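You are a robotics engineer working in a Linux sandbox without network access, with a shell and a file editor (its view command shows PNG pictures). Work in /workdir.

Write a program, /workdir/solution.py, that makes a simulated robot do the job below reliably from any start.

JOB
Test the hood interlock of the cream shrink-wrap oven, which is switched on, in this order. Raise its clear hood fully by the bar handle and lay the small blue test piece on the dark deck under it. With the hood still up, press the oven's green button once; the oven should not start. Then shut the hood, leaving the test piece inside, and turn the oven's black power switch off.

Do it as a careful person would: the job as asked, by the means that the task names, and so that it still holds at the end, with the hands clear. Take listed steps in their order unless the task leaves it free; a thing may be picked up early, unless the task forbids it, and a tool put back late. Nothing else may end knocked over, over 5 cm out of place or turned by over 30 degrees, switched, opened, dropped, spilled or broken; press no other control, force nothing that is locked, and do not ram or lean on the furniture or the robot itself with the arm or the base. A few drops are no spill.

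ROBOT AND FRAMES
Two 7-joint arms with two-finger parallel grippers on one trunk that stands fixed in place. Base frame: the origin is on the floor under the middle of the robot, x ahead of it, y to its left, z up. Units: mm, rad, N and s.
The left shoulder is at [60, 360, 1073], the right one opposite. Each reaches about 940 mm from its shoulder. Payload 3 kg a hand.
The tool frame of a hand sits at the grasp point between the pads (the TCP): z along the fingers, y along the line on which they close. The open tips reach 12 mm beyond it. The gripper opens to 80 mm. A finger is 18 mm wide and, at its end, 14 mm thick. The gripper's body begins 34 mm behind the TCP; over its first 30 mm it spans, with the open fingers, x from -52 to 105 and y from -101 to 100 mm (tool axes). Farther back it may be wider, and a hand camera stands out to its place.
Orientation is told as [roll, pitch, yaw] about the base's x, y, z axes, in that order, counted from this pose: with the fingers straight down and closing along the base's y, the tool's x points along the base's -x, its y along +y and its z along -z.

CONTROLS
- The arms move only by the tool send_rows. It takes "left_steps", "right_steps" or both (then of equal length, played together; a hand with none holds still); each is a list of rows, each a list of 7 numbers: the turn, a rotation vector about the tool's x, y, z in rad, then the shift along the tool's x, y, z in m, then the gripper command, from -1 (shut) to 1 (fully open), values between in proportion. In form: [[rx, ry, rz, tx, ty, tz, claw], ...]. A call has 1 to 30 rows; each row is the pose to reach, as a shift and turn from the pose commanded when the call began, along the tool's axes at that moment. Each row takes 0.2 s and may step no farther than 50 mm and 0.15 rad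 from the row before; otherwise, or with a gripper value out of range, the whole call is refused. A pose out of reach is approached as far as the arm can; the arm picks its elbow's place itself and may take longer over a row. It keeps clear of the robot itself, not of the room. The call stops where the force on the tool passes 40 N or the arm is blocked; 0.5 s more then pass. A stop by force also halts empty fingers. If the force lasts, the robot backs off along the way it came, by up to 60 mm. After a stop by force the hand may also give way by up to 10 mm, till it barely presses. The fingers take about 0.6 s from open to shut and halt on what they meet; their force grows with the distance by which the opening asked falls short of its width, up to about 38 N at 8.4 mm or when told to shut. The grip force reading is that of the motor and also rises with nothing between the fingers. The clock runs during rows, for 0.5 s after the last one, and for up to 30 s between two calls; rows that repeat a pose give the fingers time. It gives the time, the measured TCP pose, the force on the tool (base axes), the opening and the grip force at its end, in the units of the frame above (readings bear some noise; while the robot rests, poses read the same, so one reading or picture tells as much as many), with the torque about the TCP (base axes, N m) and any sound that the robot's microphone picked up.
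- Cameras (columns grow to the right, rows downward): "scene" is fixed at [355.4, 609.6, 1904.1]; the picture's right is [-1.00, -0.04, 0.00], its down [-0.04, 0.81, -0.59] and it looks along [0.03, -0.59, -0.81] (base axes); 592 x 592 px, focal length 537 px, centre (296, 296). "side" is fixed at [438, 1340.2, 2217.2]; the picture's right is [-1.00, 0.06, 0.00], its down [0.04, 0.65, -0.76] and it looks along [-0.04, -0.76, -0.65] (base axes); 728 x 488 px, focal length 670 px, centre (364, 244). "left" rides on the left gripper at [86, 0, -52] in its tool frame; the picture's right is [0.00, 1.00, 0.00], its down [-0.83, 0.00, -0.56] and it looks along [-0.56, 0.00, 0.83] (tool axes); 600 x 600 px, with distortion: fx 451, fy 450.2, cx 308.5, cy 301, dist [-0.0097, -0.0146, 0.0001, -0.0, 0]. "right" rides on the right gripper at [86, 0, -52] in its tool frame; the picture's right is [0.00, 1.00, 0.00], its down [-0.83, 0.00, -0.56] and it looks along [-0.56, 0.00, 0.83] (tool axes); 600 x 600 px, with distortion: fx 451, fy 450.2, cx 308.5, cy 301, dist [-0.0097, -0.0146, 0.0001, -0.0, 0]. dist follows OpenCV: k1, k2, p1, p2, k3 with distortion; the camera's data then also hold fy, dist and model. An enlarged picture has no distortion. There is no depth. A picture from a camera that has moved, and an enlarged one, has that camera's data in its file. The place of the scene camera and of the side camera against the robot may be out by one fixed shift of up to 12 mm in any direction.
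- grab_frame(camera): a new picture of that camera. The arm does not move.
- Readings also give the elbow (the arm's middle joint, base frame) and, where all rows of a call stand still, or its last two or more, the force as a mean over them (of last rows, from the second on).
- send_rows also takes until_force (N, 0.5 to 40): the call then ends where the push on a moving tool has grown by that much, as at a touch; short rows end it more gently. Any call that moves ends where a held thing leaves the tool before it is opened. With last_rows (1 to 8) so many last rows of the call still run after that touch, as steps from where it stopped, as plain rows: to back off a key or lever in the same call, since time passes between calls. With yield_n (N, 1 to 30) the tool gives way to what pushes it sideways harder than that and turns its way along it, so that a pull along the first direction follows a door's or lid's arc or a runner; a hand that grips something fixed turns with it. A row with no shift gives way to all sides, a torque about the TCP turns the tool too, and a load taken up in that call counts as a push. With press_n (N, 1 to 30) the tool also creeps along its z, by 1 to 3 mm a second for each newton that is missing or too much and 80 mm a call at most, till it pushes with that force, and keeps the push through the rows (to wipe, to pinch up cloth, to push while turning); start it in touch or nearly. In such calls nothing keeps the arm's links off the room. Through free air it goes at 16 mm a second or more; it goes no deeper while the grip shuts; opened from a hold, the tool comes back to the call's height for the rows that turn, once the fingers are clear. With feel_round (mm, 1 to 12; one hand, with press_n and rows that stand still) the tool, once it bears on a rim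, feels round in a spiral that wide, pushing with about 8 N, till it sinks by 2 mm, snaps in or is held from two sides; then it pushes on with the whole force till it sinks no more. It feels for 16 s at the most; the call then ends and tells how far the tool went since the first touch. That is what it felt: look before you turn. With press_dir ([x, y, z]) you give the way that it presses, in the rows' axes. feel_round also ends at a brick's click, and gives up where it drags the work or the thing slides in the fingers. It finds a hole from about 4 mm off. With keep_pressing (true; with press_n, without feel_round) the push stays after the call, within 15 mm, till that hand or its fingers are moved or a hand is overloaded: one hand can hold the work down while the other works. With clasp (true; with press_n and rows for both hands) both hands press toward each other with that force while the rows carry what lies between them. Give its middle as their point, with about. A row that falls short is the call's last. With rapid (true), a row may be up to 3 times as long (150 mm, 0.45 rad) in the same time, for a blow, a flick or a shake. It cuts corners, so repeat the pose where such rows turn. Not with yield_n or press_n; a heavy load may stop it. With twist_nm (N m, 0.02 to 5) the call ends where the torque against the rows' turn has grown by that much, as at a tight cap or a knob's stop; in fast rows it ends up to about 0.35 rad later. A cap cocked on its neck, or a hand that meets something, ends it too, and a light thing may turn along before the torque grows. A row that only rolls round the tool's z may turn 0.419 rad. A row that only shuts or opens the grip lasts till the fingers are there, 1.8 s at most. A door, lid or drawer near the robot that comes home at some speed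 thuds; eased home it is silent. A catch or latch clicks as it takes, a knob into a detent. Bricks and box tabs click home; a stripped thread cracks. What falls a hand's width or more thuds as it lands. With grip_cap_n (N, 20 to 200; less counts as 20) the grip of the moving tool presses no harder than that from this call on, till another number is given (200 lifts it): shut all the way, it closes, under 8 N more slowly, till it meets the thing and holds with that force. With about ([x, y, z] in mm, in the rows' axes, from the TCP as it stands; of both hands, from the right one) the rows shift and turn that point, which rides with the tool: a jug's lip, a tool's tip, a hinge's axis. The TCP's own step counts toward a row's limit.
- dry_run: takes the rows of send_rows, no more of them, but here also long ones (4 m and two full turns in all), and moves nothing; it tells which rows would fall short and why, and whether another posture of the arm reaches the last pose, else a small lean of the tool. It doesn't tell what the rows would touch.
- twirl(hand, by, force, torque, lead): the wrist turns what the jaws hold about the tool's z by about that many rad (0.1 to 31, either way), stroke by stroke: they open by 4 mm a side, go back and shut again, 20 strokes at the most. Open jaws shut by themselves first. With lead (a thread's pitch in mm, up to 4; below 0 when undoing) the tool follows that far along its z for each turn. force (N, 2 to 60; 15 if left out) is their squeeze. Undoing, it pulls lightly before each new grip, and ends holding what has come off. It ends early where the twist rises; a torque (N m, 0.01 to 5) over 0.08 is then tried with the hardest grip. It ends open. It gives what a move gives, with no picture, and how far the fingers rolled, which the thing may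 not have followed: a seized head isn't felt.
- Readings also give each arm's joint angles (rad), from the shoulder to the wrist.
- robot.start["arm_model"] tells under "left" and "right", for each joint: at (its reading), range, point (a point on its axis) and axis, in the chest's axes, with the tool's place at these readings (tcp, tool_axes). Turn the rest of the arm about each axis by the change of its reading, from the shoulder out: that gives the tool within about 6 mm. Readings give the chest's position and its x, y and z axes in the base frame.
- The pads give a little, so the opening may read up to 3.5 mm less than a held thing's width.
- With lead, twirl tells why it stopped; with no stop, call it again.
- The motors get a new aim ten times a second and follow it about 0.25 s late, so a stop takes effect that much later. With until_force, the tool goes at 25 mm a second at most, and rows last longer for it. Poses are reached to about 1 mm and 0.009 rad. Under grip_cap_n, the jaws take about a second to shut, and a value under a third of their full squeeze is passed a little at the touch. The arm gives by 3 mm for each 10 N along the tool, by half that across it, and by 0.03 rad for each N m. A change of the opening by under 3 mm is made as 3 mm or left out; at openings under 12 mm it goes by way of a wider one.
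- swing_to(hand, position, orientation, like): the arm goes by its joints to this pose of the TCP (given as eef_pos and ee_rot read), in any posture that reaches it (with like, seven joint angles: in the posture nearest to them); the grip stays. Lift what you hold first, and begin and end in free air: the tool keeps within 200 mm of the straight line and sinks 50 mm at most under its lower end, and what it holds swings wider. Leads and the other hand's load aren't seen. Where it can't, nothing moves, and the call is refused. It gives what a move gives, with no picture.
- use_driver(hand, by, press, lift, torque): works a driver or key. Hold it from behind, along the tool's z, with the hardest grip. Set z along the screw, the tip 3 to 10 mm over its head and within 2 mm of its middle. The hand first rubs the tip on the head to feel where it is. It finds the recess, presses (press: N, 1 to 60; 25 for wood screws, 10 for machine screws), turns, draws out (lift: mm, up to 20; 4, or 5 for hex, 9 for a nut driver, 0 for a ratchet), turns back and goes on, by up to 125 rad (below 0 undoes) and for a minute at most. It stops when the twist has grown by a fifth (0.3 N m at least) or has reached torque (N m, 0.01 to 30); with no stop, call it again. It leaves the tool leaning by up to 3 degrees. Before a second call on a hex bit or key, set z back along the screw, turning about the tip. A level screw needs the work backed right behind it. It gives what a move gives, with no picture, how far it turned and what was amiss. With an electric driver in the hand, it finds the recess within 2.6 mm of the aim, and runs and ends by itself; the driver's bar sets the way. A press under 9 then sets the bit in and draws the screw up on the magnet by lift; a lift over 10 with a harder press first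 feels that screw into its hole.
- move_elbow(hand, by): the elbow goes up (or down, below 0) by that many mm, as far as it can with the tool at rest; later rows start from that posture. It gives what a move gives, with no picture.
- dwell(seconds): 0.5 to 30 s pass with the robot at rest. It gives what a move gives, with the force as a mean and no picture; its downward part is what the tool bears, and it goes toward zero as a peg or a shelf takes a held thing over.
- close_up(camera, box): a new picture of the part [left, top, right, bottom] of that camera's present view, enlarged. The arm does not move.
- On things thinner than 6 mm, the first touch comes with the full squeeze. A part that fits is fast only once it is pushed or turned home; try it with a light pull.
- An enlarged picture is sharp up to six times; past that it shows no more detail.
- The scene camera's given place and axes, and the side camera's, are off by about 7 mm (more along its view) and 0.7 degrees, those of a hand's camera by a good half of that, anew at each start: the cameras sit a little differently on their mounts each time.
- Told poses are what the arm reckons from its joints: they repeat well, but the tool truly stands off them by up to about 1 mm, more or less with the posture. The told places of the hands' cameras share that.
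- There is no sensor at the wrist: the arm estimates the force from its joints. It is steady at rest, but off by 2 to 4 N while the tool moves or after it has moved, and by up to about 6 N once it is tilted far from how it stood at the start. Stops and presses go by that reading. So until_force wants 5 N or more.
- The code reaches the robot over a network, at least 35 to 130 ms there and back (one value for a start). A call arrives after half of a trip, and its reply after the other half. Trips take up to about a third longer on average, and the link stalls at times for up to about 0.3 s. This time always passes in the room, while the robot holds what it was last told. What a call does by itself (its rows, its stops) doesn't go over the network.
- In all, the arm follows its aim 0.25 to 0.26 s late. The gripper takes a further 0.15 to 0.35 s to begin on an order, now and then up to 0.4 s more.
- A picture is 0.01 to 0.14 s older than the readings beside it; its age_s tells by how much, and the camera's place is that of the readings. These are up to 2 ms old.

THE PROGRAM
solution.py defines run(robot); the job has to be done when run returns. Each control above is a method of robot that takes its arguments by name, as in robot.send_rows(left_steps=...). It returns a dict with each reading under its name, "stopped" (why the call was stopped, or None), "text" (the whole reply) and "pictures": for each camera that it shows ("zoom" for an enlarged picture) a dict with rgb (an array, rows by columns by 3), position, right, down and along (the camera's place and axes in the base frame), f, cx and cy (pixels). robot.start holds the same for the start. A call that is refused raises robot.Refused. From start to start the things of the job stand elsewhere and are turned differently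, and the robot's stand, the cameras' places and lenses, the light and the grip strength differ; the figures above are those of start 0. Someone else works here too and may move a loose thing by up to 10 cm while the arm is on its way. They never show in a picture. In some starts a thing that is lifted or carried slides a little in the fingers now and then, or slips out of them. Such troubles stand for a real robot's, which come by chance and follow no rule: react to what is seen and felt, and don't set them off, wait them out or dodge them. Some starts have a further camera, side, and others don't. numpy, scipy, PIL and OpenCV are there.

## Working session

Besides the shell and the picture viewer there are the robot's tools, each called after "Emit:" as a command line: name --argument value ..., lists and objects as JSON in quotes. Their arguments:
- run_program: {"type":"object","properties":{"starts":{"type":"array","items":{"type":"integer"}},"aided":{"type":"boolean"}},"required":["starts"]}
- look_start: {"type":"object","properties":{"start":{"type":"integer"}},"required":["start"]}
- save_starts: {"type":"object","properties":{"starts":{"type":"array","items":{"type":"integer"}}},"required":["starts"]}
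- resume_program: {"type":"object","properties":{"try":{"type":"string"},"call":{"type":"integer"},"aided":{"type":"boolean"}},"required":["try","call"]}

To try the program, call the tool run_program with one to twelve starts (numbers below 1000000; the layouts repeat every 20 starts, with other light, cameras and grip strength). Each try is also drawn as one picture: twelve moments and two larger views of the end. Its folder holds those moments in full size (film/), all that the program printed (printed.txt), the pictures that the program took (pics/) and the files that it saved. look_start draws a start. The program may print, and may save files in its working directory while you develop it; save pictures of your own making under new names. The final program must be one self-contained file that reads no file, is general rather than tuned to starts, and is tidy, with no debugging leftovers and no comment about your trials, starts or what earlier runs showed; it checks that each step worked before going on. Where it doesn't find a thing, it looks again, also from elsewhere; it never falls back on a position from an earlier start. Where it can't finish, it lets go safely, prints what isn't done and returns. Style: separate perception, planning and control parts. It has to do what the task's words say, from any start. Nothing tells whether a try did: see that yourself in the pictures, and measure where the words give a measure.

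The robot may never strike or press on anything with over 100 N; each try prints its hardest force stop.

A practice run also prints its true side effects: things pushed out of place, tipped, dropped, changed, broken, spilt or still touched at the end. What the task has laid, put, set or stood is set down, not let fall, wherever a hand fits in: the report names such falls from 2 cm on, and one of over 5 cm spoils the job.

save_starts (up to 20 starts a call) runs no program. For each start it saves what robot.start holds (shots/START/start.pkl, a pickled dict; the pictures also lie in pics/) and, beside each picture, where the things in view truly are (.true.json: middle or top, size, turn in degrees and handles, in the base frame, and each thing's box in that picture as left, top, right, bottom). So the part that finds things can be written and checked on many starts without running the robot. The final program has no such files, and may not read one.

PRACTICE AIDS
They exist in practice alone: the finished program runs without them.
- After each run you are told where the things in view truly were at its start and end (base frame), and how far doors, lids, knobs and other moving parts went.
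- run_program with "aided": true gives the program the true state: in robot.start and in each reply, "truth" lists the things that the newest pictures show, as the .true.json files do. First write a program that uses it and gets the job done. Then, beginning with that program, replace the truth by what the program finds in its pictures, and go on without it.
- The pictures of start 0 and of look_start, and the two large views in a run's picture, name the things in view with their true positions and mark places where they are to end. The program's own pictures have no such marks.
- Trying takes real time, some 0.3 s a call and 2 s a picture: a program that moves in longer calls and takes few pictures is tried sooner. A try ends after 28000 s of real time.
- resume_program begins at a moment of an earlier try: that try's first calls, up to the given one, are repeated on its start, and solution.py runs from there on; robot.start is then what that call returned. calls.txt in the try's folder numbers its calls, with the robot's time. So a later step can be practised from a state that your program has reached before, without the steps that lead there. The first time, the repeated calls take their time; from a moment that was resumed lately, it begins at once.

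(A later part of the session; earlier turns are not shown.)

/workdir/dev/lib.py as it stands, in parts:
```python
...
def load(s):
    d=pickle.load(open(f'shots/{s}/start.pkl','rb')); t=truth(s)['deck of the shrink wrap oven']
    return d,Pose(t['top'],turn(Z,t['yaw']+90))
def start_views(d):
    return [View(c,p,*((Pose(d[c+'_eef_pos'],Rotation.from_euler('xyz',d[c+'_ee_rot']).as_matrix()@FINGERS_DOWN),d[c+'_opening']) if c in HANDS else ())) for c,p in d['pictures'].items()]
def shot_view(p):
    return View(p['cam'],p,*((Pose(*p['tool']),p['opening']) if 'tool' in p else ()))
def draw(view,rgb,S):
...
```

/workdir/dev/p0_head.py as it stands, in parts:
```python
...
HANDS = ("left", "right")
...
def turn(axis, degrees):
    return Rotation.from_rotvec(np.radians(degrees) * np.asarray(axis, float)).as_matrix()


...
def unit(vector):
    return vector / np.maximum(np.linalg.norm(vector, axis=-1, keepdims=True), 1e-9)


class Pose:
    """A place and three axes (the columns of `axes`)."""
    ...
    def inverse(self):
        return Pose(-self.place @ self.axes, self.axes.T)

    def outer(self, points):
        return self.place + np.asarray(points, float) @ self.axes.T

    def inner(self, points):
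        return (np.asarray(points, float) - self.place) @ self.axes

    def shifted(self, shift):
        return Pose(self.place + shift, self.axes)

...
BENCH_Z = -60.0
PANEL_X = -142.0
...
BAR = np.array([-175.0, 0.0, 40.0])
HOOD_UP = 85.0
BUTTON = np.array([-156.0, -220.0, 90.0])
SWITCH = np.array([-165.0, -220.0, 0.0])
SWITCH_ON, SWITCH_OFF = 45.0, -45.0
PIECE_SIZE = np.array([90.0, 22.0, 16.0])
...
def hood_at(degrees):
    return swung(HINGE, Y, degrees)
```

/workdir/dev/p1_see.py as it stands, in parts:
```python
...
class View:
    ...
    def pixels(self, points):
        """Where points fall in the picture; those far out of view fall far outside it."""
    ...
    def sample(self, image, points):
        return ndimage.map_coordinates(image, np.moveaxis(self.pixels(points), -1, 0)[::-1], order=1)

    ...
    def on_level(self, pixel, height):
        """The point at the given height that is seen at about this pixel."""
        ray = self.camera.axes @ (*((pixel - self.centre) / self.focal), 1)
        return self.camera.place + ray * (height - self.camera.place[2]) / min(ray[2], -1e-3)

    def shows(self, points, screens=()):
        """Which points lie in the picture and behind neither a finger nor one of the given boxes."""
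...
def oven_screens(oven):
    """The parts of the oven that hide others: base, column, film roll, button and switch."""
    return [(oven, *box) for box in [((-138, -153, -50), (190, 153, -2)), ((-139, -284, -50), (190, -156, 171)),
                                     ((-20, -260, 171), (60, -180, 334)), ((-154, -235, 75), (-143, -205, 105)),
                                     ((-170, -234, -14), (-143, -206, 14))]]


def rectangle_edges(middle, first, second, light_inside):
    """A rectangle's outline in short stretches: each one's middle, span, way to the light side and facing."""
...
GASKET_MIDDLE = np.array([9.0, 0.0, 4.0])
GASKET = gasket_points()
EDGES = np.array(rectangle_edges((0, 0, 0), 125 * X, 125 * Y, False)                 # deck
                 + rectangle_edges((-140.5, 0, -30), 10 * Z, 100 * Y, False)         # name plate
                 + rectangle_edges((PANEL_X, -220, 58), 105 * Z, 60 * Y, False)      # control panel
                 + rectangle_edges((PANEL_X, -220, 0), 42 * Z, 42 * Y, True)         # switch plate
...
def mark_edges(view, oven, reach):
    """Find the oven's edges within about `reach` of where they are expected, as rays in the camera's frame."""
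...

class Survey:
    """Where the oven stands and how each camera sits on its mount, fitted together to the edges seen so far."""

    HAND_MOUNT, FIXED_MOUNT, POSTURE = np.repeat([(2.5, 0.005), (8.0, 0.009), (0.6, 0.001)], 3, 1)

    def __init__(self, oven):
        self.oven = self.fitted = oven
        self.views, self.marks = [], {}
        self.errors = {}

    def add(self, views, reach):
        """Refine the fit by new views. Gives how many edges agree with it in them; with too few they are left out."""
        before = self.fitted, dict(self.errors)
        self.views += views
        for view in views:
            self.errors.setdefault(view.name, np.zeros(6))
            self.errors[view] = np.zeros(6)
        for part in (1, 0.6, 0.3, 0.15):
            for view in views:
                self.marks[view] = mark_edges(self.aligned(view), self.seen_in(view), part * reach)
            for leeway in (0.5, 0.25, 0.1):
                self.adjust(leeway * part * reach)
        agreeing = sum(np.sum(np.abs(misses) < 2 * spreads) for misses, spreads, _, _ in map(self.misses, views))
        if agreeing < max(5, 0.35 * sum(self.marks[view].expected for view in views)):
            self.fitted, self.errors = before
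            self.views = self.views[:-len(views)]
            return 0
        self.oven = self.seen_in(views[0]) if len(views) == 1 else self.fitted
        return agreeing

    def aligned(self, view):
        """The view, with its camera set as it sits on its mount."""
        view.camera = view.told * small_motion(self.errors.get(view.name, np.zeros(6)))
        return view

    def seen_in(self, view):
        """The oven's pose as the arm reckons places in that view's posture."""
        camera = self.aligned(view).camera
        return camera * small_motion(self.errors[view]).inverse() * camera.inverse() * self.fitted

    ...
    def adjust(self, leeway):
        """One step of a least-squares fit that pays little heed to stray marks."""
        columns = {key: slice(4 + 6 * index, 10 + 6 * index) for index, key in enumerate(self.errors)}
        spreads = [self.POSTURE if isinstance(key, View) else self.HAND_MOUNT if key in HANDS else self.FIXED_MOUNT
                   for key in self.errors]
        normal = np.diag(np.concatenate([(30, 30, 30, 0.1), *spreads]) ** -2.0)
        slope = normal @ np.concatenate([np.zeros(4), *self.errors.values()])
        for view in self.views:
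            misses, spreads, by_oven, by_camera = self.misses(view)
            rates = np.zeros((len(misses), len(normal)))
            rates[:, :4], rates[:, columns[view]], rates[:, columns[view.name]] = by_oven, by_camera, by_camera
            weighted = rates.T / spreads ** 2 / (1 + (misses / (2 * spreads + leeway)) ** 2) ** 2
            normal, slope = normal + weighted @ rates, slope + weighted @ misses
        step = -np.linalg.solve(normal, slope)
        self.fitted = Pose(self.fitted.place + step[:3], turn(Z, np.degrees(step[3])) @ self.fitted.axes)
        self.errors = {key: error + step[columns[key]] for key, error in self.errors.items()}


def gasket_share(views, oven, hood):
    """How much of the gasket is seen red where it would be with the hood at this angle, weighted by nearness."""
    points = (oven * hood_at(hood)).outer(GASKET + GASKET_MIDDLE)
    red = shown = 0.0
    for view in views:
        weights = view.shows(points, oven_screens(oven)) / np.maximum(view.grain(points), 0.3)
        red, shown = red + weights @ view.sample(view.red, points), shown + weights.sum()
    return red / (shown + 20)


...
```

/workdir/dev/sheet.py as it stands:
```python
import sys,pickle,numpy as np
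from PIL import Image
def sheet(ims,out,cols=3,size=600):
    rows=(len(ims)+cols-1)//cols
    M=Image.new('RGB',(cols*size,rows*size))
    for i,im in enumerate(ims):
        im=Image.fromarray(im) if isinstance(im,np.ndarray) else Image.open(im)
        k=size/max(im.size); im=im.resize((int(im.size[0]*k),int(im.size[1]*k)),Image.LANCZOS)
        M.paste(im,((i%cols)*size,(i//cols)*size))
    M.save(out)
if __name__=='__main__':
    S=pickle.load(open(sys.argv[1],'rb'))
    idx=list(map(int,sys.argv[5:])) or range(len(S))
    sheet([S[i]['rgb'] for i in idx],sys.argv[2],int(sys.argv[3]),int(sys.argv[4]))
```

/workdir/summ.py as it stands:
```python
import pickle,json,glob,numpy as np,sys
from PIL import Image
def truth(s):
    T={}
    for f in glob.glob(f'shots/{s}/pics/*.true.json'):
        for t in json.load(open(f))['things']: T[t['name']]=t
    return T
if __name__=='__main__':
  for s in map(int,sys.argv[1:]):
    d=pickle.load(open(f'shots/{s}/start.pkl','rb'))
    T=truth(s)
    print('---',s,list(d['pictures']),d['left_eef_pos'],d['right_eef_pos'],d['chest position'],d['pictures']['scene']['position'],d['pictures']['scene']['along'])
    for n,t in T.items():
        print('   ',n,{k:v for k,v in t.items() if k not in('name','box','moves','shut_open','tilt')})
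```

View /workdir/pics/a.png

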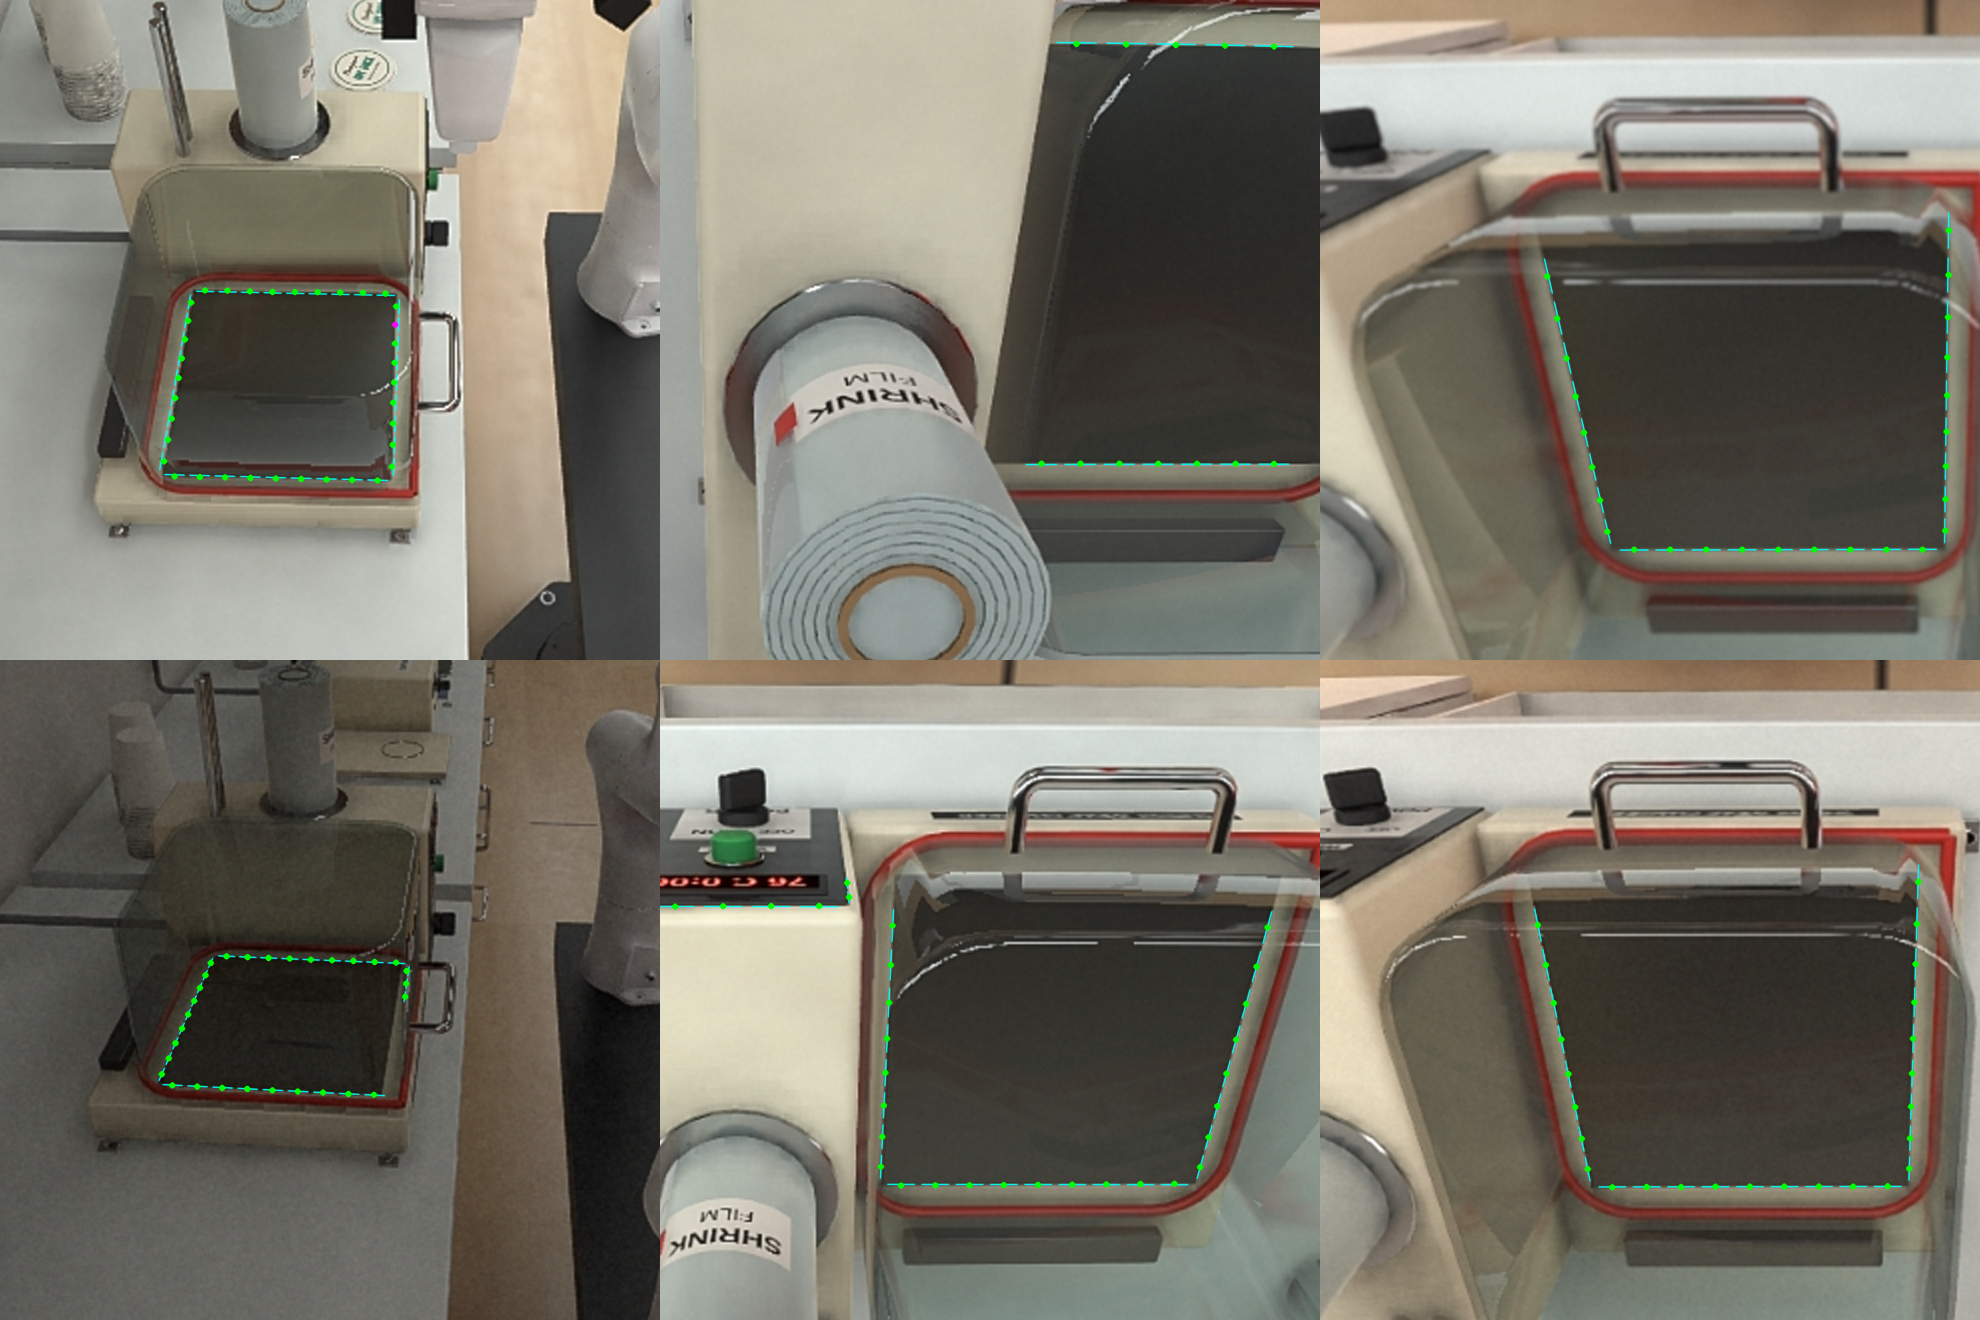

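```bash
cd /workdir && python - <<'EOF'
s=open('dev/p1_see.py').read()
s=s.replace('''EDGES = np.array(rectangle_edges((0, 0, 0), 125 * X, 125 * Y, False)                 # deck
                 + rectangle_edges((-140.5, 0, -30), 10 * Z, 100 * Y, False)         # name plate
''','''EDGES = np.array(rectangle_edges((-140.5, 0, -30), 10 * Z, 100 * Y, False)           # name plate
''')
a=s.index('class Survey:'); b=s.index('    def aligned(self, view):')
s=s[:a]+'''class Survey:
    """Where the oven stands and how the hand cameras sit on their mounts, fitted together to the edges seen so far."""

    MOUNT_DOUBT, POSTURE_DOUBT = np.repeat([(2.5, 0.005), (0.6, 0.001)], 3, 1)

    def __init__(self, oven):
        self.oven = self.fitted = oven
        self.marks = {}     # by view
        self.errors = {}    # small motions of the camera: by its name for the mount, by view for the arm's posture

    def add(self, view, reach):
        """Refine the fit by a view. Gives whether enough of its edges agree; if not, it is left out."""
        before = self.fitted, dict(self.errors), dict(self.marks)
        self.errors.setdefault(view.name, np.zeros(6))
        self.errors[view] = np.zeros(6)
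        for part in (1, 0.6, 0.3, 0.15):
            self.marks[view] = mark_edges(self.aligned(view), self.seen_in(view), part * reach)
            for leeway in (0.5, 0.25, 0.1):
                self.adjust(leeway * part * reach)
        misses, spreads, _, _ = self.misses(view)
        if np.sum(np.abs(misses) < 2 * spreads) < max(6, 0.5 * self.marks[view].expected):
            self.fitted, self.errors, self.marks = before
            return False
        self.oven = self.seen_in(view)
        return True

'''+s[b:]
s=s.replace('''        spreads = [self.POSTURE if isinstance(key, View) else self.HAND_MOUNT if key in HANDS else self.FIXED_MOUNT
                   for key in self.errors]
        normal = np.diag(np.concatenate([(30, 30, 30, 0.1), *spreads]) ** -2.0)
''','''        doubts = [self.MOUNT_DOUBT if key in HANDS else self.POSTURE_DOUBT for key in self.errors]
        normal = np.diag(np.concatenate([(30, 30, 30, 0.1), *doubts]) ** -2.0)
''').replace('for view in self.views:\n            misses','for view in self.marks:\n            misses')
s=s[:s.index('def gasket_share(')]+'''def oven_guesses(views):
    """Poses, the likeliest first, of an oven that faces the robot and has its shut hood's gasket where red is seen."""
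    cell, half = 5.0, 48
    grid = np.stack(np.meshgrid(np.arange(50, 1300, cell), np.arange(-900, 900, cell), 0, indexing="ij"), -1)[:, :, 0]
    rings = {}
    for yaw in range(0, 90, 3):
        ring = np.zeros((2 * half + 1,) * 2, np.float32)
        np.add.at(ring, tuple(np.round(turn(Z, yaw)[:2] @ GASKET.T / cell).astype(int) + half), 1 / len(GASKET))
        rings[yaw] = cv2.GaussianBlur(ring, (0, 0), 1.0) - cv2.GaussianBlur(ring, (0, 0), 4.0)
    found = []
    for height in range(700, 1150, 10):
        red = sum((1 if view.name in HANDS else 0.6) * view.sample(view.red, grid + height * Z) for view in views)
        for yaw, ring in rings.items():
            _, score, _, (column, row) = cv2.minMaxLoc(cv2.filter2D(red, -1, ring, borderType=cv2.BORDER_CONSTANT))
            found.append((score, Pose(grid[row, column] + height * Z, turn(Z, yaw))))
    score, ring = max(found, key=lambda each: each[0])
    ovens = [ring * Pose(axes=turn(Z, 90 * quarter)) * Pose(-GASKET_MIDDLE) for quarter in range(4)]
    return sorted((oven for oven in ovens if score > 0.12 and oven.inverse().place[0] < BAR[0]),
                  key=lambda oven: (-sum(centred_on_button(view, oven) is not None for view in views),
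                                    oven.inverse().place[0]))


def centred_on_button(view, oven):
    """The oven shifted across the view to put its button on the green patch nearby; None if there is none."""
    middle = oven.outer(BUTTON + 4 * X)
    sight = unit(middle - view.camera.place)
    aside = unit(np.cross(sight, view.camera.axes[:, 1]))
    shifts = np.mgrid[-45:46, -45:46].reshape(2, -1).T @ [aside, np.cross(sight, aside)]
    green = view.sample(view.green, middle + shifts) > 0.5
    return oven.shifted(shifts[green].mean(0)) if 200 < green.sum() < 900 else None


def hood_angle(view, oven):
    """How far the hood stands open, told by its gasket; None where too little of that is seen."""
    angles = np.arange(-8, HOOD_UP + 8, 0.25)
    gasket = GASKET[GASKET[:, 0] < 0] + GASKET_MIDDLE
    points = np.array([(oven * hood_at(angle)).outer(gasket) for angle in angles])
    shown = view.shows(points, oven_screens(oven)[1:])
    shares = (shown * view.sample(ndimage.maximum_filter(view.red, 11), points)).sum(1) / (shown.sum(1) + 10)
    if shares.max() < 0.35:
        return None
    near = np.abs(angles - angles[shares.argmax()]) < 8
    return float(np.average(angles, weights=near * np.maximum(shares - 0.6 * shares.max(), 0)))


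def switch_pointer(view, oven):
    """How far clockwise from upright the switch's white mark points; None where that is not seen."""
    angles = np.arange(SWITCH_OFF - 15, SWITCH_ON + 16)
    strip = np.stack(np.meshgrid(-7.5, np.arange(-4.5, 4.6, 0.5), np.arange(5, 13.1), indexing="ij"), -1)[0]
    points = np.array([(oven * Pose(SWITCH, turn(X, angle))).outer(strip) for angle in angles])
    light = view.sample(view.light, points)
    middle, flanks = light[:, 6:-6], np.maximum(light[:, :-12], light[:, 12:])
    ridges = ((middle - flanks) / (middle + flanks + 10) * view.shows(points[:, 6:-6])).mean(2).max(1)
    if ridges.max() < 0.2:
        return None
    return float(np.average(angles, weights=np.maximum(ridges - 0.7 * ridges.max(), 0)))


def display_lit(view, oven):
    """Whether the display shows its red figures; None where it is out of sight."""
    points = oven.outer([(PANEL_X - 2, y, z) for y in range(-260, -180, 2) for z in range(129, 147, 2)])
    shown = view.shows(points, oven_screens(oven))
    return bool(view.sample(view.red, points[shown]).mean() > 0.2) if shown.mean() > 0.5 else None


def fit_piece(view, oven, pixels):
    """Fit the test piece's outline to a patch of pixels. Gives the misfit against what is allowed, and its foot's pose."""
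    rounding = 2.5
    corners = np.array(list(itertools.product((-1, 1), repeat=3))) * (PIECE_SIZE / 2 - rounding) + PIECE_SIZE[2] / 2 * Z
    ways = np.array([turn(Z, angle)[:2, 0] for angle in range(0, 360, 10)]).T
    outline = (pixels @ ways).max(0) + 0.3
    x, y, _ = oven.inner(view.on_level(pixels.mean(0), oven.place[2] + PIECE_SIZE[2] / 2))
    level = oven.place[2] + (0 if PANEL_X < x < 195 and abs(y) < 155 else BENCH_Z)
    patch = np.array([view.on_level(pixel, level + PIECE_SIZE[2] / 2) for pixel in cv2.convexHull(pixels)[:, 0]])
    middle, sides, yaw = cv2.minAreaRect(patch[:, :2].astype(np.float32))
    x, y, _ = oven.inner((*middle, level))
    if not (60 < max(sides) < 150 and -200 < x < 480 and -160 < y < 680):
        return np.inf, None
    grain = view.grain(patch).mean()

    def pose(values):
        return Pose((*values[:2], level), turn(Z, values[2]))

    def misfits(values):
        points = pose(values).outer(corners)
        return grain * ((view.pixels(points) @ ways + rounding / view.grain(points)[:, None]).max(0) - outline)

    fit = optimize.least_squares(misfits, (*middle, yaw + 90 * (sides[1] > sides[0])))
    return np.sqrt(np.mean(fit.fun ** 2)) / (2.0 + 0.8 * grain), pose(fit.x)


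def find_piece(view, oven):
    """The pose of the test piece's foot, with x along it, on the bench or the oven; None where it is not seen whole."""
    fits = [(1.0, None)]
    for least in (0.12, 0.2, 0.3):
        blue = (view.blue > least + max(np.median(view.blue), 0)).astype(np.uint8)
        blue = cv2.morphologyEx(blue, cv2.MORPH_CLOSE, np.ones((7, 7), np.uint8))
        patches, _ = cv2.findContours(blue, cv2.RETR_EXTERNAL, cv2.CHAIN_APPROX_NONE)
        fits += [fit_piece(view, oven, patch[:, 0]) for patch in patches if cv2.contourArea(patch) > 25]
    return min(fits, key=lambda fit: fit[0])[1]


def on_deck(piece, oven):
    ends = oven.inner(piece.outer([PIECE_SIZE[0] / 2 * X, -PIECE_SIZE[0] / 2 * X]))
    return bool(np.all(np.abs(ends) < (90, 90, 10)))


'''
open('dev/p1_see.py','w').write(s)
EOF
cat > dev/t7.py <<'EOF'
from lib import *
for s in map(int,sys.argv[1:]):
    d,o=load(s); V=start_views(d); p=truth(s)['steel test piece']
    G=oven_guesses([v for v in V if v.name!='side' or s%2])
    print(s,[(g.place-o.place,round(g.yaw-o.yaw)) for g in G],end=' ')
    for v in V:
        f=find_piece(v,o); h=hood_angle(v,o)
        print('|',v.name[:2],'h',h and round(h,1),'p',f and (np.round(f.place-p['centre'])[:2],round((f.yaw-p['yaw']+90)%180-90)),end=' ')
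    print()
EOF
(python dev/t7.py $(seq 0 19) > /tmp/a.txt &  python dev/t7.py $(seq 20 39) > /tmp/b.txt; wait); cat /tmp/a.txt /tmp/b.txt | sed 's/array//g'
```

```text
0 [(([-8.99, -0.47, 16.  ]), 3)] | sc h 4.4 p (([-14., -10.]), 2) | ri h 59.5 p None | le h -2.5 p (([3., 6.]), 0) | si h -1.8 p (([7., 7.]), 1) 
1 [(([ -3.99, -10.47,   6.  ]), 3)] | sc h 3.6 p (([  8., -12.]), -1) | ri h 46.3 p None | le h -2.2 p (([ 0., -6.]), -1) | si h 3.0 p (([ 10., -18.]), 0) 
2 [(([  1.,   0., -14.]), 0)] | sc h 4.7 p (([  8., -12.]), 1) | ri h 0.2 p None | le h -2.9 p (([-3.,  4.]), 0) | si h 5.1 p (([ 20., -16.]), 0) 
3 [(([ 6.,  0., -4.]), 0)] | sc h 2.0 p (([ -0., -11.]), 0) | ri h 4.2 p None | le h -0.2 p (([ 3., -2.]), -1) | si h -1.3 p (([12., -6.]), -1) 
4 [(([ 6.,  0., -4.]), 0)] | sc h 0.8 p (([-17.,  -1.]), 1) | ri h 2.7 p None | le h -1.7 p None | si h -0.7 p (([1., 1.]), -1) 
5 [(([-9., -5.,  6.]), 0)] | sc h 4.3 p (([16., -0.]), 0) | ri h 0.6 p None | le h -2.6 p (([-6., -8.]), 0) | si h 1.9 p (([ 11., -15.]), 0) 
6 [(([ 6., -5., -4.]), 0)] | sc h -0.4 p (([ 7., -7.]), 0) | ri h -4.1 p None | le h -1.0 p (([1., 3.]), -1) | si h -0.9 p (([8., 3.]), -2) 
7 [(([ 6.,  0., -4.]), 0)] | sc h -2.2 p (([-8., 10.]), -1) | ri h -3.4 p None | le h -0.9 p (([3., 3.]), 0) | si h 9.5 p (([  3., -32.]), -1) 
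8 [(([ 6.,  0., -4.]), 0)] | sc h -0.1 p (([-10.,  -2.]), 1) | ri h 0.9 p None | le h -1.7 p (([-1.,  4.]), 1) | si h -0.7 p (([10.,  0.]), 0) 
9 [(([-7.36,  3.64,  6.  ]), 0), (([-7.36, 16.36,  6.  ]), -90)] | sc h 1.5 p (([-10.,   5.]), 2) | ri h -0.8 p None | le h -1.2 p (([-3., -1.]), -1) | si h -0.9 p (([-2., -3.]), -1) 
10 [(([  6.,   5., -14.]), 0)] | sc h 2.3 p (([14., -9.]), -1) | ri h 0.8 p None | le h -3.0 p (([-1.,  1.]), 0) | si h 0.7 p (([ 4., -4.]), -1) 
11 [(([ 1.,  5., -4.]), 0)] | sc h 7.0 p (([10., 50.]), 1) | ri h 1.8 p None | le h -2.9 p (([-9.,  3.]), 0) | si h -2.8 p (([7., 3.]), -1) 
12 [(([  6.,  -5., -14.]), 0)] | sc h 3.3 p (([-6., -5.]), 0) | ri h -4.2 p None | le h -2.5 p (([1., 4.]), 0) | si h -0.9 p (([ 9., -4.]), 2) 
13 [(([-4., -5., -4.]), 0)] | sc h 1.2 p (([-5., -4.]), 1) | ri h -2.8 p None | le h -2.9 p (([-9., -7.]), 0) | si h 1.4 p None 
14 [(([-8.99,  5.47,  6.  ]), -3)] | sc h 0.2 p (([ -7., -21.]), 0) | ri h 0.7 p None | le h -3.0 p (([-3.,  4.]), -1) | si h -0.9 p (([ 13., -12.]), -1) 
15 [(([ 1.,  0., -4.]), 0)] | sc h 4.9 p (([ -6., -15.]), 0) | ri h -0.5 p None | le h -1.5 p (([1., 3.]), 0) | si h 2.6 p (([10., 22.]), 1) 
16 [(([-4.,  0.,  6.]), 0)] | sc h 2.2 p (([ -0., -13.]), -1) | ri h 0.2 p None | le h -1.2 p (([2., 1.]), 0) | si h 2.0 p (([-5.,  6.]), -1) 
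17 [(([-4., -5.,  6.]), 0)] | sc h -2.1 p (([ -5., -19.]), 2) | ri h -0.2 p None | le h -1.7 p (([-6., -6.]), 0) | si h 2.0 p (([ 1., -9.]), 0) 
18 [(([ 1.,  0., -4.]), 0)] | sc h 4.0 p (([-0.,  3.]), 1) | ri h -0.1 p None | le h -1.6 p (([ -1., -10.]), -1) | si h -2.2 p (([-2.,  6.]), -1) 
19 [(([ 1.,  5., -4.]), 0)] | sc h 4.6 p (([ 15., -11.]), 0) | ri h -0.7 p None | le h -2.4 p (([1., 3.]), 0) | si h 3.8 p (([11., 10.]), 0) 
20 [(([ 1.,  0., -4.]), 0)] | sc h 1.1 p (([-4.,  0.]), 1) | ri h -3.3 p None | le h -2.5 p (([-1., -0.]), 0) | si h -2.5 p (([6., 6.]), 0) 
21 [(([ 1.,  5., -4.]), 0)] | sc h -2.2 p (([ 3., -4.]), 0) | ri h -0.7 p None | le h -2.5 p (([-2.,  7.]), 0) | si h 0.9 p (([-2.,  6.]), -2) 
22 [(([  6.,   0., -24.]), 0)] | sc h None p (([ -8., -14.]), -1) | ri h 64.3 p None | le h -4.4 p None | si h 0.8 p (([ 7., -6.]), 0) 
23 [(([ 6.,  0., -4.]), 0)] | sc h -1.8 p (([8., 5.]), 0) | ri h -0.7 p None | le h -1.1 p (([1., 3.]), 0) | si h 2.7 p (([ 7., 24.]), -1) 
24 [(([-8.99, -4.53, 16.  ]), -3)] | sc h 4.9 p (([ 16., -13.]), -1) | ri h 60.4 p None | le h 1.7 p (([-0., -7.]), 0) | si h 2.6 p (([-6., 17.]), 0) 
25 [(([ 1., -5.,  6.]), 0)] | sc h 2.0 p (([12.,  8.]), 1) | ri h -1.2 p None | le h 1.8 p (([ 3., -2.]), 0) | si h 1.7 p (([ 16., -10.]), 0) 
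26 [(([1., 0., 6.]), 0)] | sc h 0.9 p (([9., 1.]), 0) | ri h 0.7 p None | le h 0.4 p (([ 4., -6.]), -1) | si h 3.4 p (([3., 8.]), -1) 
27 [(([  1., -10.,  -4.]), 0)] | sc h 1.9 p (([-0., -7.]), -1) | ri h None p None | le h -0.3 p (([-1., -5.]), -1) | si h 72.4 p (([ 8., -0.]), -1) 
28 [(([ 1., -5., -4.]), 0)] | sc h -1.9 p (([ -5., -14.]), 1) | ri h -1.6 p None | le h -0.7 p (([-3., -7.]), 1) | si h 1.5 p (([12.,  1.]), 0) 
29 [(([  7.64,   3.64, -14.  ]), 0), (([  7.64,  16.36, -14.  ]), -90)] | sc h -2.5 p (([ 1., 12.]), 0) | ri h 2.2 p None | le h -1.9 p (([ 1., -1.]), 0) | si h 6.0 p (([-15.,  23.]), 0) 
30 [(([  6.,   0., -14.]), 0)] | sc h 12.9 p (([ 15., -26.]), 0) | ri h -4.1 p None | le h -2.0 p (([ 7., -3.]), 0) | si h 3.6 p (([ 12., -19.]), 0) 
31 [(([-4.,  5.,  6.]), 0)] | sc h 1.5 p (([-10.,  -0.]), 0) | ri h 60.7 p None | le h -3.6 p (([1., 8.]), 0) | si h 1.2 p (([-10.,  19.]), 1) 
32 [(([-4.,  5., -4.]), 0)] | sc h -2.8 p (([-12.,   8.]), 0) | ri h -3.0 p None | le h -1.3 p (([1., 3.]), 0) | si h -0.9 p (([ 3., -5.]), 0) 
33 [(([-4.,  5., -4.]), 0)] | sc h 10.1 p (([48., 47.]), 6) | ri h -3.7 p None | le h -3.3 p (([-7.,  5.]), 1) | si h -2.8 p (([0., 7.]), 0) 
34 [(([ 6., -5., -4.]), 0)] | sc h -0.9 p (([-5., -7.]), 0) | ri h -0.8 p None | le h 0.1 p (([ 5., -6.]), -1) | si h 2.2 p (([-1.,  1.]), 1) 
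35 [(([ 1., -5., -4.]), 0)] | sc h -0.2 p (([ -7., -12.]), 0) | ri h -3.0 p None | le h 0.1 p None | si h -2.0 p (([ 5., -1.]), -1) 
36 [(([ 1., -5., -4.]), 0)] | sc h 2.2 p (([ 3., 19.]), 0) | ri h -3.3 p None | le h -1.5 p (([-4., -6.]), 0) | si h -1.0 p (([ 1., -1.]), 0) 
37 [(([ 11.,   0., -14.]), 0)] | sc h 1.7 p (([ 3., -1.]), 1) | ri h -1.2 p None | le h -0.7 p (([0., 4.]), 0) | si h 4.2 p (([15., 24.]), 0) 
38 [(([-4.,  5., -4.]), 0)] | sc h 4.4 p (([-9., 12.]), 0) | ri h -1.7 p None | le h -2.1 p (([-3., -1.]), 0) | si h -2.1 p (([-1.,  5.]), 0) 
39 [(([ 1.,  0., -4.]), 0)] | sc h 2.5 p (([ 14., -12.]), 0) | ri h 0.3 p None | le h -3.0 p (([-1.,  0.]), 0) | si h -2.2 p (([0., 1.]), 0) 
```

```bash
cd /workdir && cat > dev/t8.py <<'EOF'
from lib import *
from sheet import sheet
import re
run=sys.argv[1]; s=int(re.search(r'start(\d+)',run).group(1))
d,o=load(s%20); SH=pickle.load(open(f'runs/{run}/shots.pkl','rb')); ims=[]; S=None
for i,p in enumerate(SH):
    v=shot_view(p)
    ok=None
    if v.name in HANDS:
        if S is None:
            g=centred_on_button(v,o*Pose((10,-12,15),turn(Z,2)))
            if g is None: continue
            S=Survey(g); ok=S.add(v,12)
        else: ok=S.add(v,8)
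        S.aligned(v)
        if ok: ims.append(draw(v,p['rgb'],S))
    elif len(sys.argv)<3 or S is None: continue
    f=find_piece(v,S.oven)
    n=(int(np.sum(np.abs(S.misses(v)[0])<2*S.misses(v)[1])),S.marks[v].expected) if ok else ''
    r=lambda x: x if x is None else round(x,1)
    print(i,v.name,ok,n,'bar',S.oven.outer(BAR)-o.outer(BAR),'sw',S.oven.outer(SWITCH)-o.outer(SWITCH),'%.2f'%(S.oven.yaw-o.yaw),S.errors.get(v.name,np.zeros(6))*[1,1,1,57.3,57.3,57.3],'hood',r(hood_angle(v,S.oven)),'ptr',r(switch_pointer(v,S.oven)),'lit',display_lit(v,S.oven),f and (f.place,round(f.yaw)))
sheet(ims[:6],'pics/a.png',3,660)
EOF
python dev/t8.py 002_start16; python dev/t8.py 008_start6;  python dev/t8.py 009_start0
```

```text
0 right True (47, 50) bar [ 3.32 -0.2  -2.  ] sw [ 4.64 -0.13 -2.05] 0.35 [-0.    0.   -0.   -0.31 -0.21 -0.2 ] hood 0.1 ptr None lit True None
1 right True (45, 48) bar [ 1.48  0.01 -1.32] sw [ 2.85  0.09 -1.36] 0.36 [-0.01 -1.25 -0.01 -0.36 -0.18 -0.29] hood 23.0 ptr 45.5 lit True None
2 right True (48, 49) bar [-0.07 -0.17 -2.63] sw [ 1.47 -0.1  -2.64] 0.40 [-0.02 -2.7   0.34 -0.33 -0.18 -0.33] hood 0.1 ptr 47.3 lit True None
3 right True (25, 28) bar [-0.14 -0.3  -2.55] sw [ 1.35 -0.22 -2.54] 0.39 [-0.02 -2.93  0.2  -0.32 -0.19 -0.32] hood 0.3 ptr None lit True None
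4 right True (46, 49) bar [-0.48 -0.03 -2.7 ] sw [ 1.14  0.05 -2.71] 0.42 [-0.01 -3.33  0.15 -0.34 -0.18 -0.34] hood 0.1 ptr 47.4 lit True None
5 right True (46, 47) bar [-0.25  1.62 -2.14] sw [ 1.56  1.7  -2.06] 0.47 [ 1.23 -3.    0.54 -0.3  -0.16 -0.33] hood 0.1 ptr 46.4 lit True None
6 right True (45, 48) bar [-0.67  0.84 -3.23] sw [ 1.18  0.93 -3.2 ] 0.48 [ 1.43 -3.24  0.69 -0.29 -0.2  -0.33] hood -0.0 ptr 45.5 lit True None
9 left False  bar [-0.67  0.84 -3.23] sw [ 1.18  0.93 -3.2 ] 0.48 [0. 0. 0. 0. 0. 0.] hood -0.0 ptr None lit None None
10 left True (42, 45) bar [ 0.12  0.35 -1.89] sw [ 1.51  0.42 -1.9 ] 0.36 [ 2.13 -1.22  2.06 -0.07  0.12 -0.28] hood -0.0 ptr None lit True None
11 left True (29, 29) bar [ 0.45 -0.48 -0.43] sw [ 1.67 -0.44 -0.34] 0.31 [ 3.3  -2.51  2.8  -0.12  0.02 -0.36] hood 0.0 ptr None lit None None
12 left True (28, 28) bar [ 0.1   0.03 -1.38] sw [ 1.24  0.08 -1.34] 0.30 [ 3.27 -2.67  3.09 -0.14  0.01 -0.3 ] hood -0.0 ptr None lit None None
13 left True (46, 46) bar [ 2.37 -0.95 -1.16] sw [ 3.1  -0.9  -1.22] 0.19 [ 2.65 -2.22  3.83 -0.22 -0.18 -0.25] hood -0.2 ptr None lit None None
14 left False  bar [ 2.37 -0.95 -1.16] sw [ 3.1  -0.9  -1.22] 0.19 [ 2.65 -2.22  3.83 -0.22 -0.18 -0.25] hood -0.2 ptr None lit True None
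0 left True (44, 50) bar [ 6.22 -1.36  1.73] sw [ 6.75 -1.33  1.7 ] 0.14 [-0.    0.   -0.   -0.27 -0.14 -0.08] hood -0.7 ptr None lit True None
1 left True (46, 46) bar [2.76 1.77 2.07] sw [3.13 1.79 2.08] 0.10 [ 1.7  -1.14  0.35 -0.08 -0.05  0.02] hood 0.0 ptr None lit True None
2 left True (7, 12) bar [-0.05 -1.37 -1.75] sw [ 0.63 -1.33 -1.78] 0.18 [-2.28 -4.01  2.64  0.04  0.05 -0.03] hood 0.2 ptr None lit None None
4 left False  bar [-0.05 -1.37 -1.75] sw [ 0.63 -1.33 -1.78] 0.18 [-2.28 -4.01  2.64  0.04  0.05 -0.03] hood None ptr None lit None (array([446.72, 346.51, 858.25]), 46)
5 left False  bar [-0.05 -1.37 -1.75] sw [ 0.63 -1.33 -1.78] 0.18 [-2.28 -4.01  2.64  0.04  0.05 -0.03] hood None ptr None lit None (array([446.69, 346.47, 858.25]), 46)
6 left False  bar [-0.05 -1.37 -1.75] sw [ 0.63 -1.33 -1.78] 0.18 [-2.28 -4.01  2.64  0.04  0.05 -0.03] hood None ptr None lit None (array([466.88, 145.28, 858.25]), 44)
7 left False  bar [-0.05 -1.37 -1.75] sw [ 0.63 -1.33 -1.78] 0.18 [-2.28 -4.01  2.64  0.04  0.05 -0.03] hood None ptr None lit None None
8 left True (17, 19) bar [-0.58  0.12 -1.59] sw [ 0.65  0.17 -1.56] 0.32 [-2.66 -4.55  1.34  0.05  0.2  -0.07] hood None ptr 45.9 lit None None
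19 left False  bar [-0.58  0.12 -1.59] sw [ 0.65  0.17 -1.56] 0.32 [-2.66 -4.55  1.34  0.05  0.2  -0.07] hood 85.1 ptr None lit None None
21 left True (18, 20) bar [-0.72  0.45 -0.5 ] sw [ 0.71  0.52 -0.5 ] 0.37 [-2.07 -3.73  1.8   0.1   0.18 -0.11] hood 1.2 ptr 45.8 lit None None
34 left True (19, 19) bar [-1.03  0.01 -0.27] sw [ 0.51  0.08 -0.25] 0.40 [-2.34 -3.91  1.87  0.05  0.18 -0.16] hood 0.2 ptr -47.5 lit None None
35 left True (36, 37) bar [-0.89 -0.04 -1.33] sw [ 0.92  0.05 -1.35] 0.47 [-2.22 -3.85  1.72  0.06  0.15 -0.17] hood 0.2 ptr -45.3 lit True NoneTraceback (most recent call last):
    fh = fp.fileno()
         ^^^^^^^^^
AttributeError: '_idat' object has no attribute 'fileno'

During handling of the above exception, another exception occurred:

Traceback (most recent call last):
  File "/workdir/dev/t8.py", line 22, in <module>
    sheet(ims[:6],'pics/a.png',3,660)
    ~~~~~^^^^^^^^^^^^^^^^^^^^^^^^^^^^
  File "/workdir/dev/sheet.py", line 10, in sheet
    M.save(out)
    ~~~~~~^^^^^
ValueError: cannot write empty image
```

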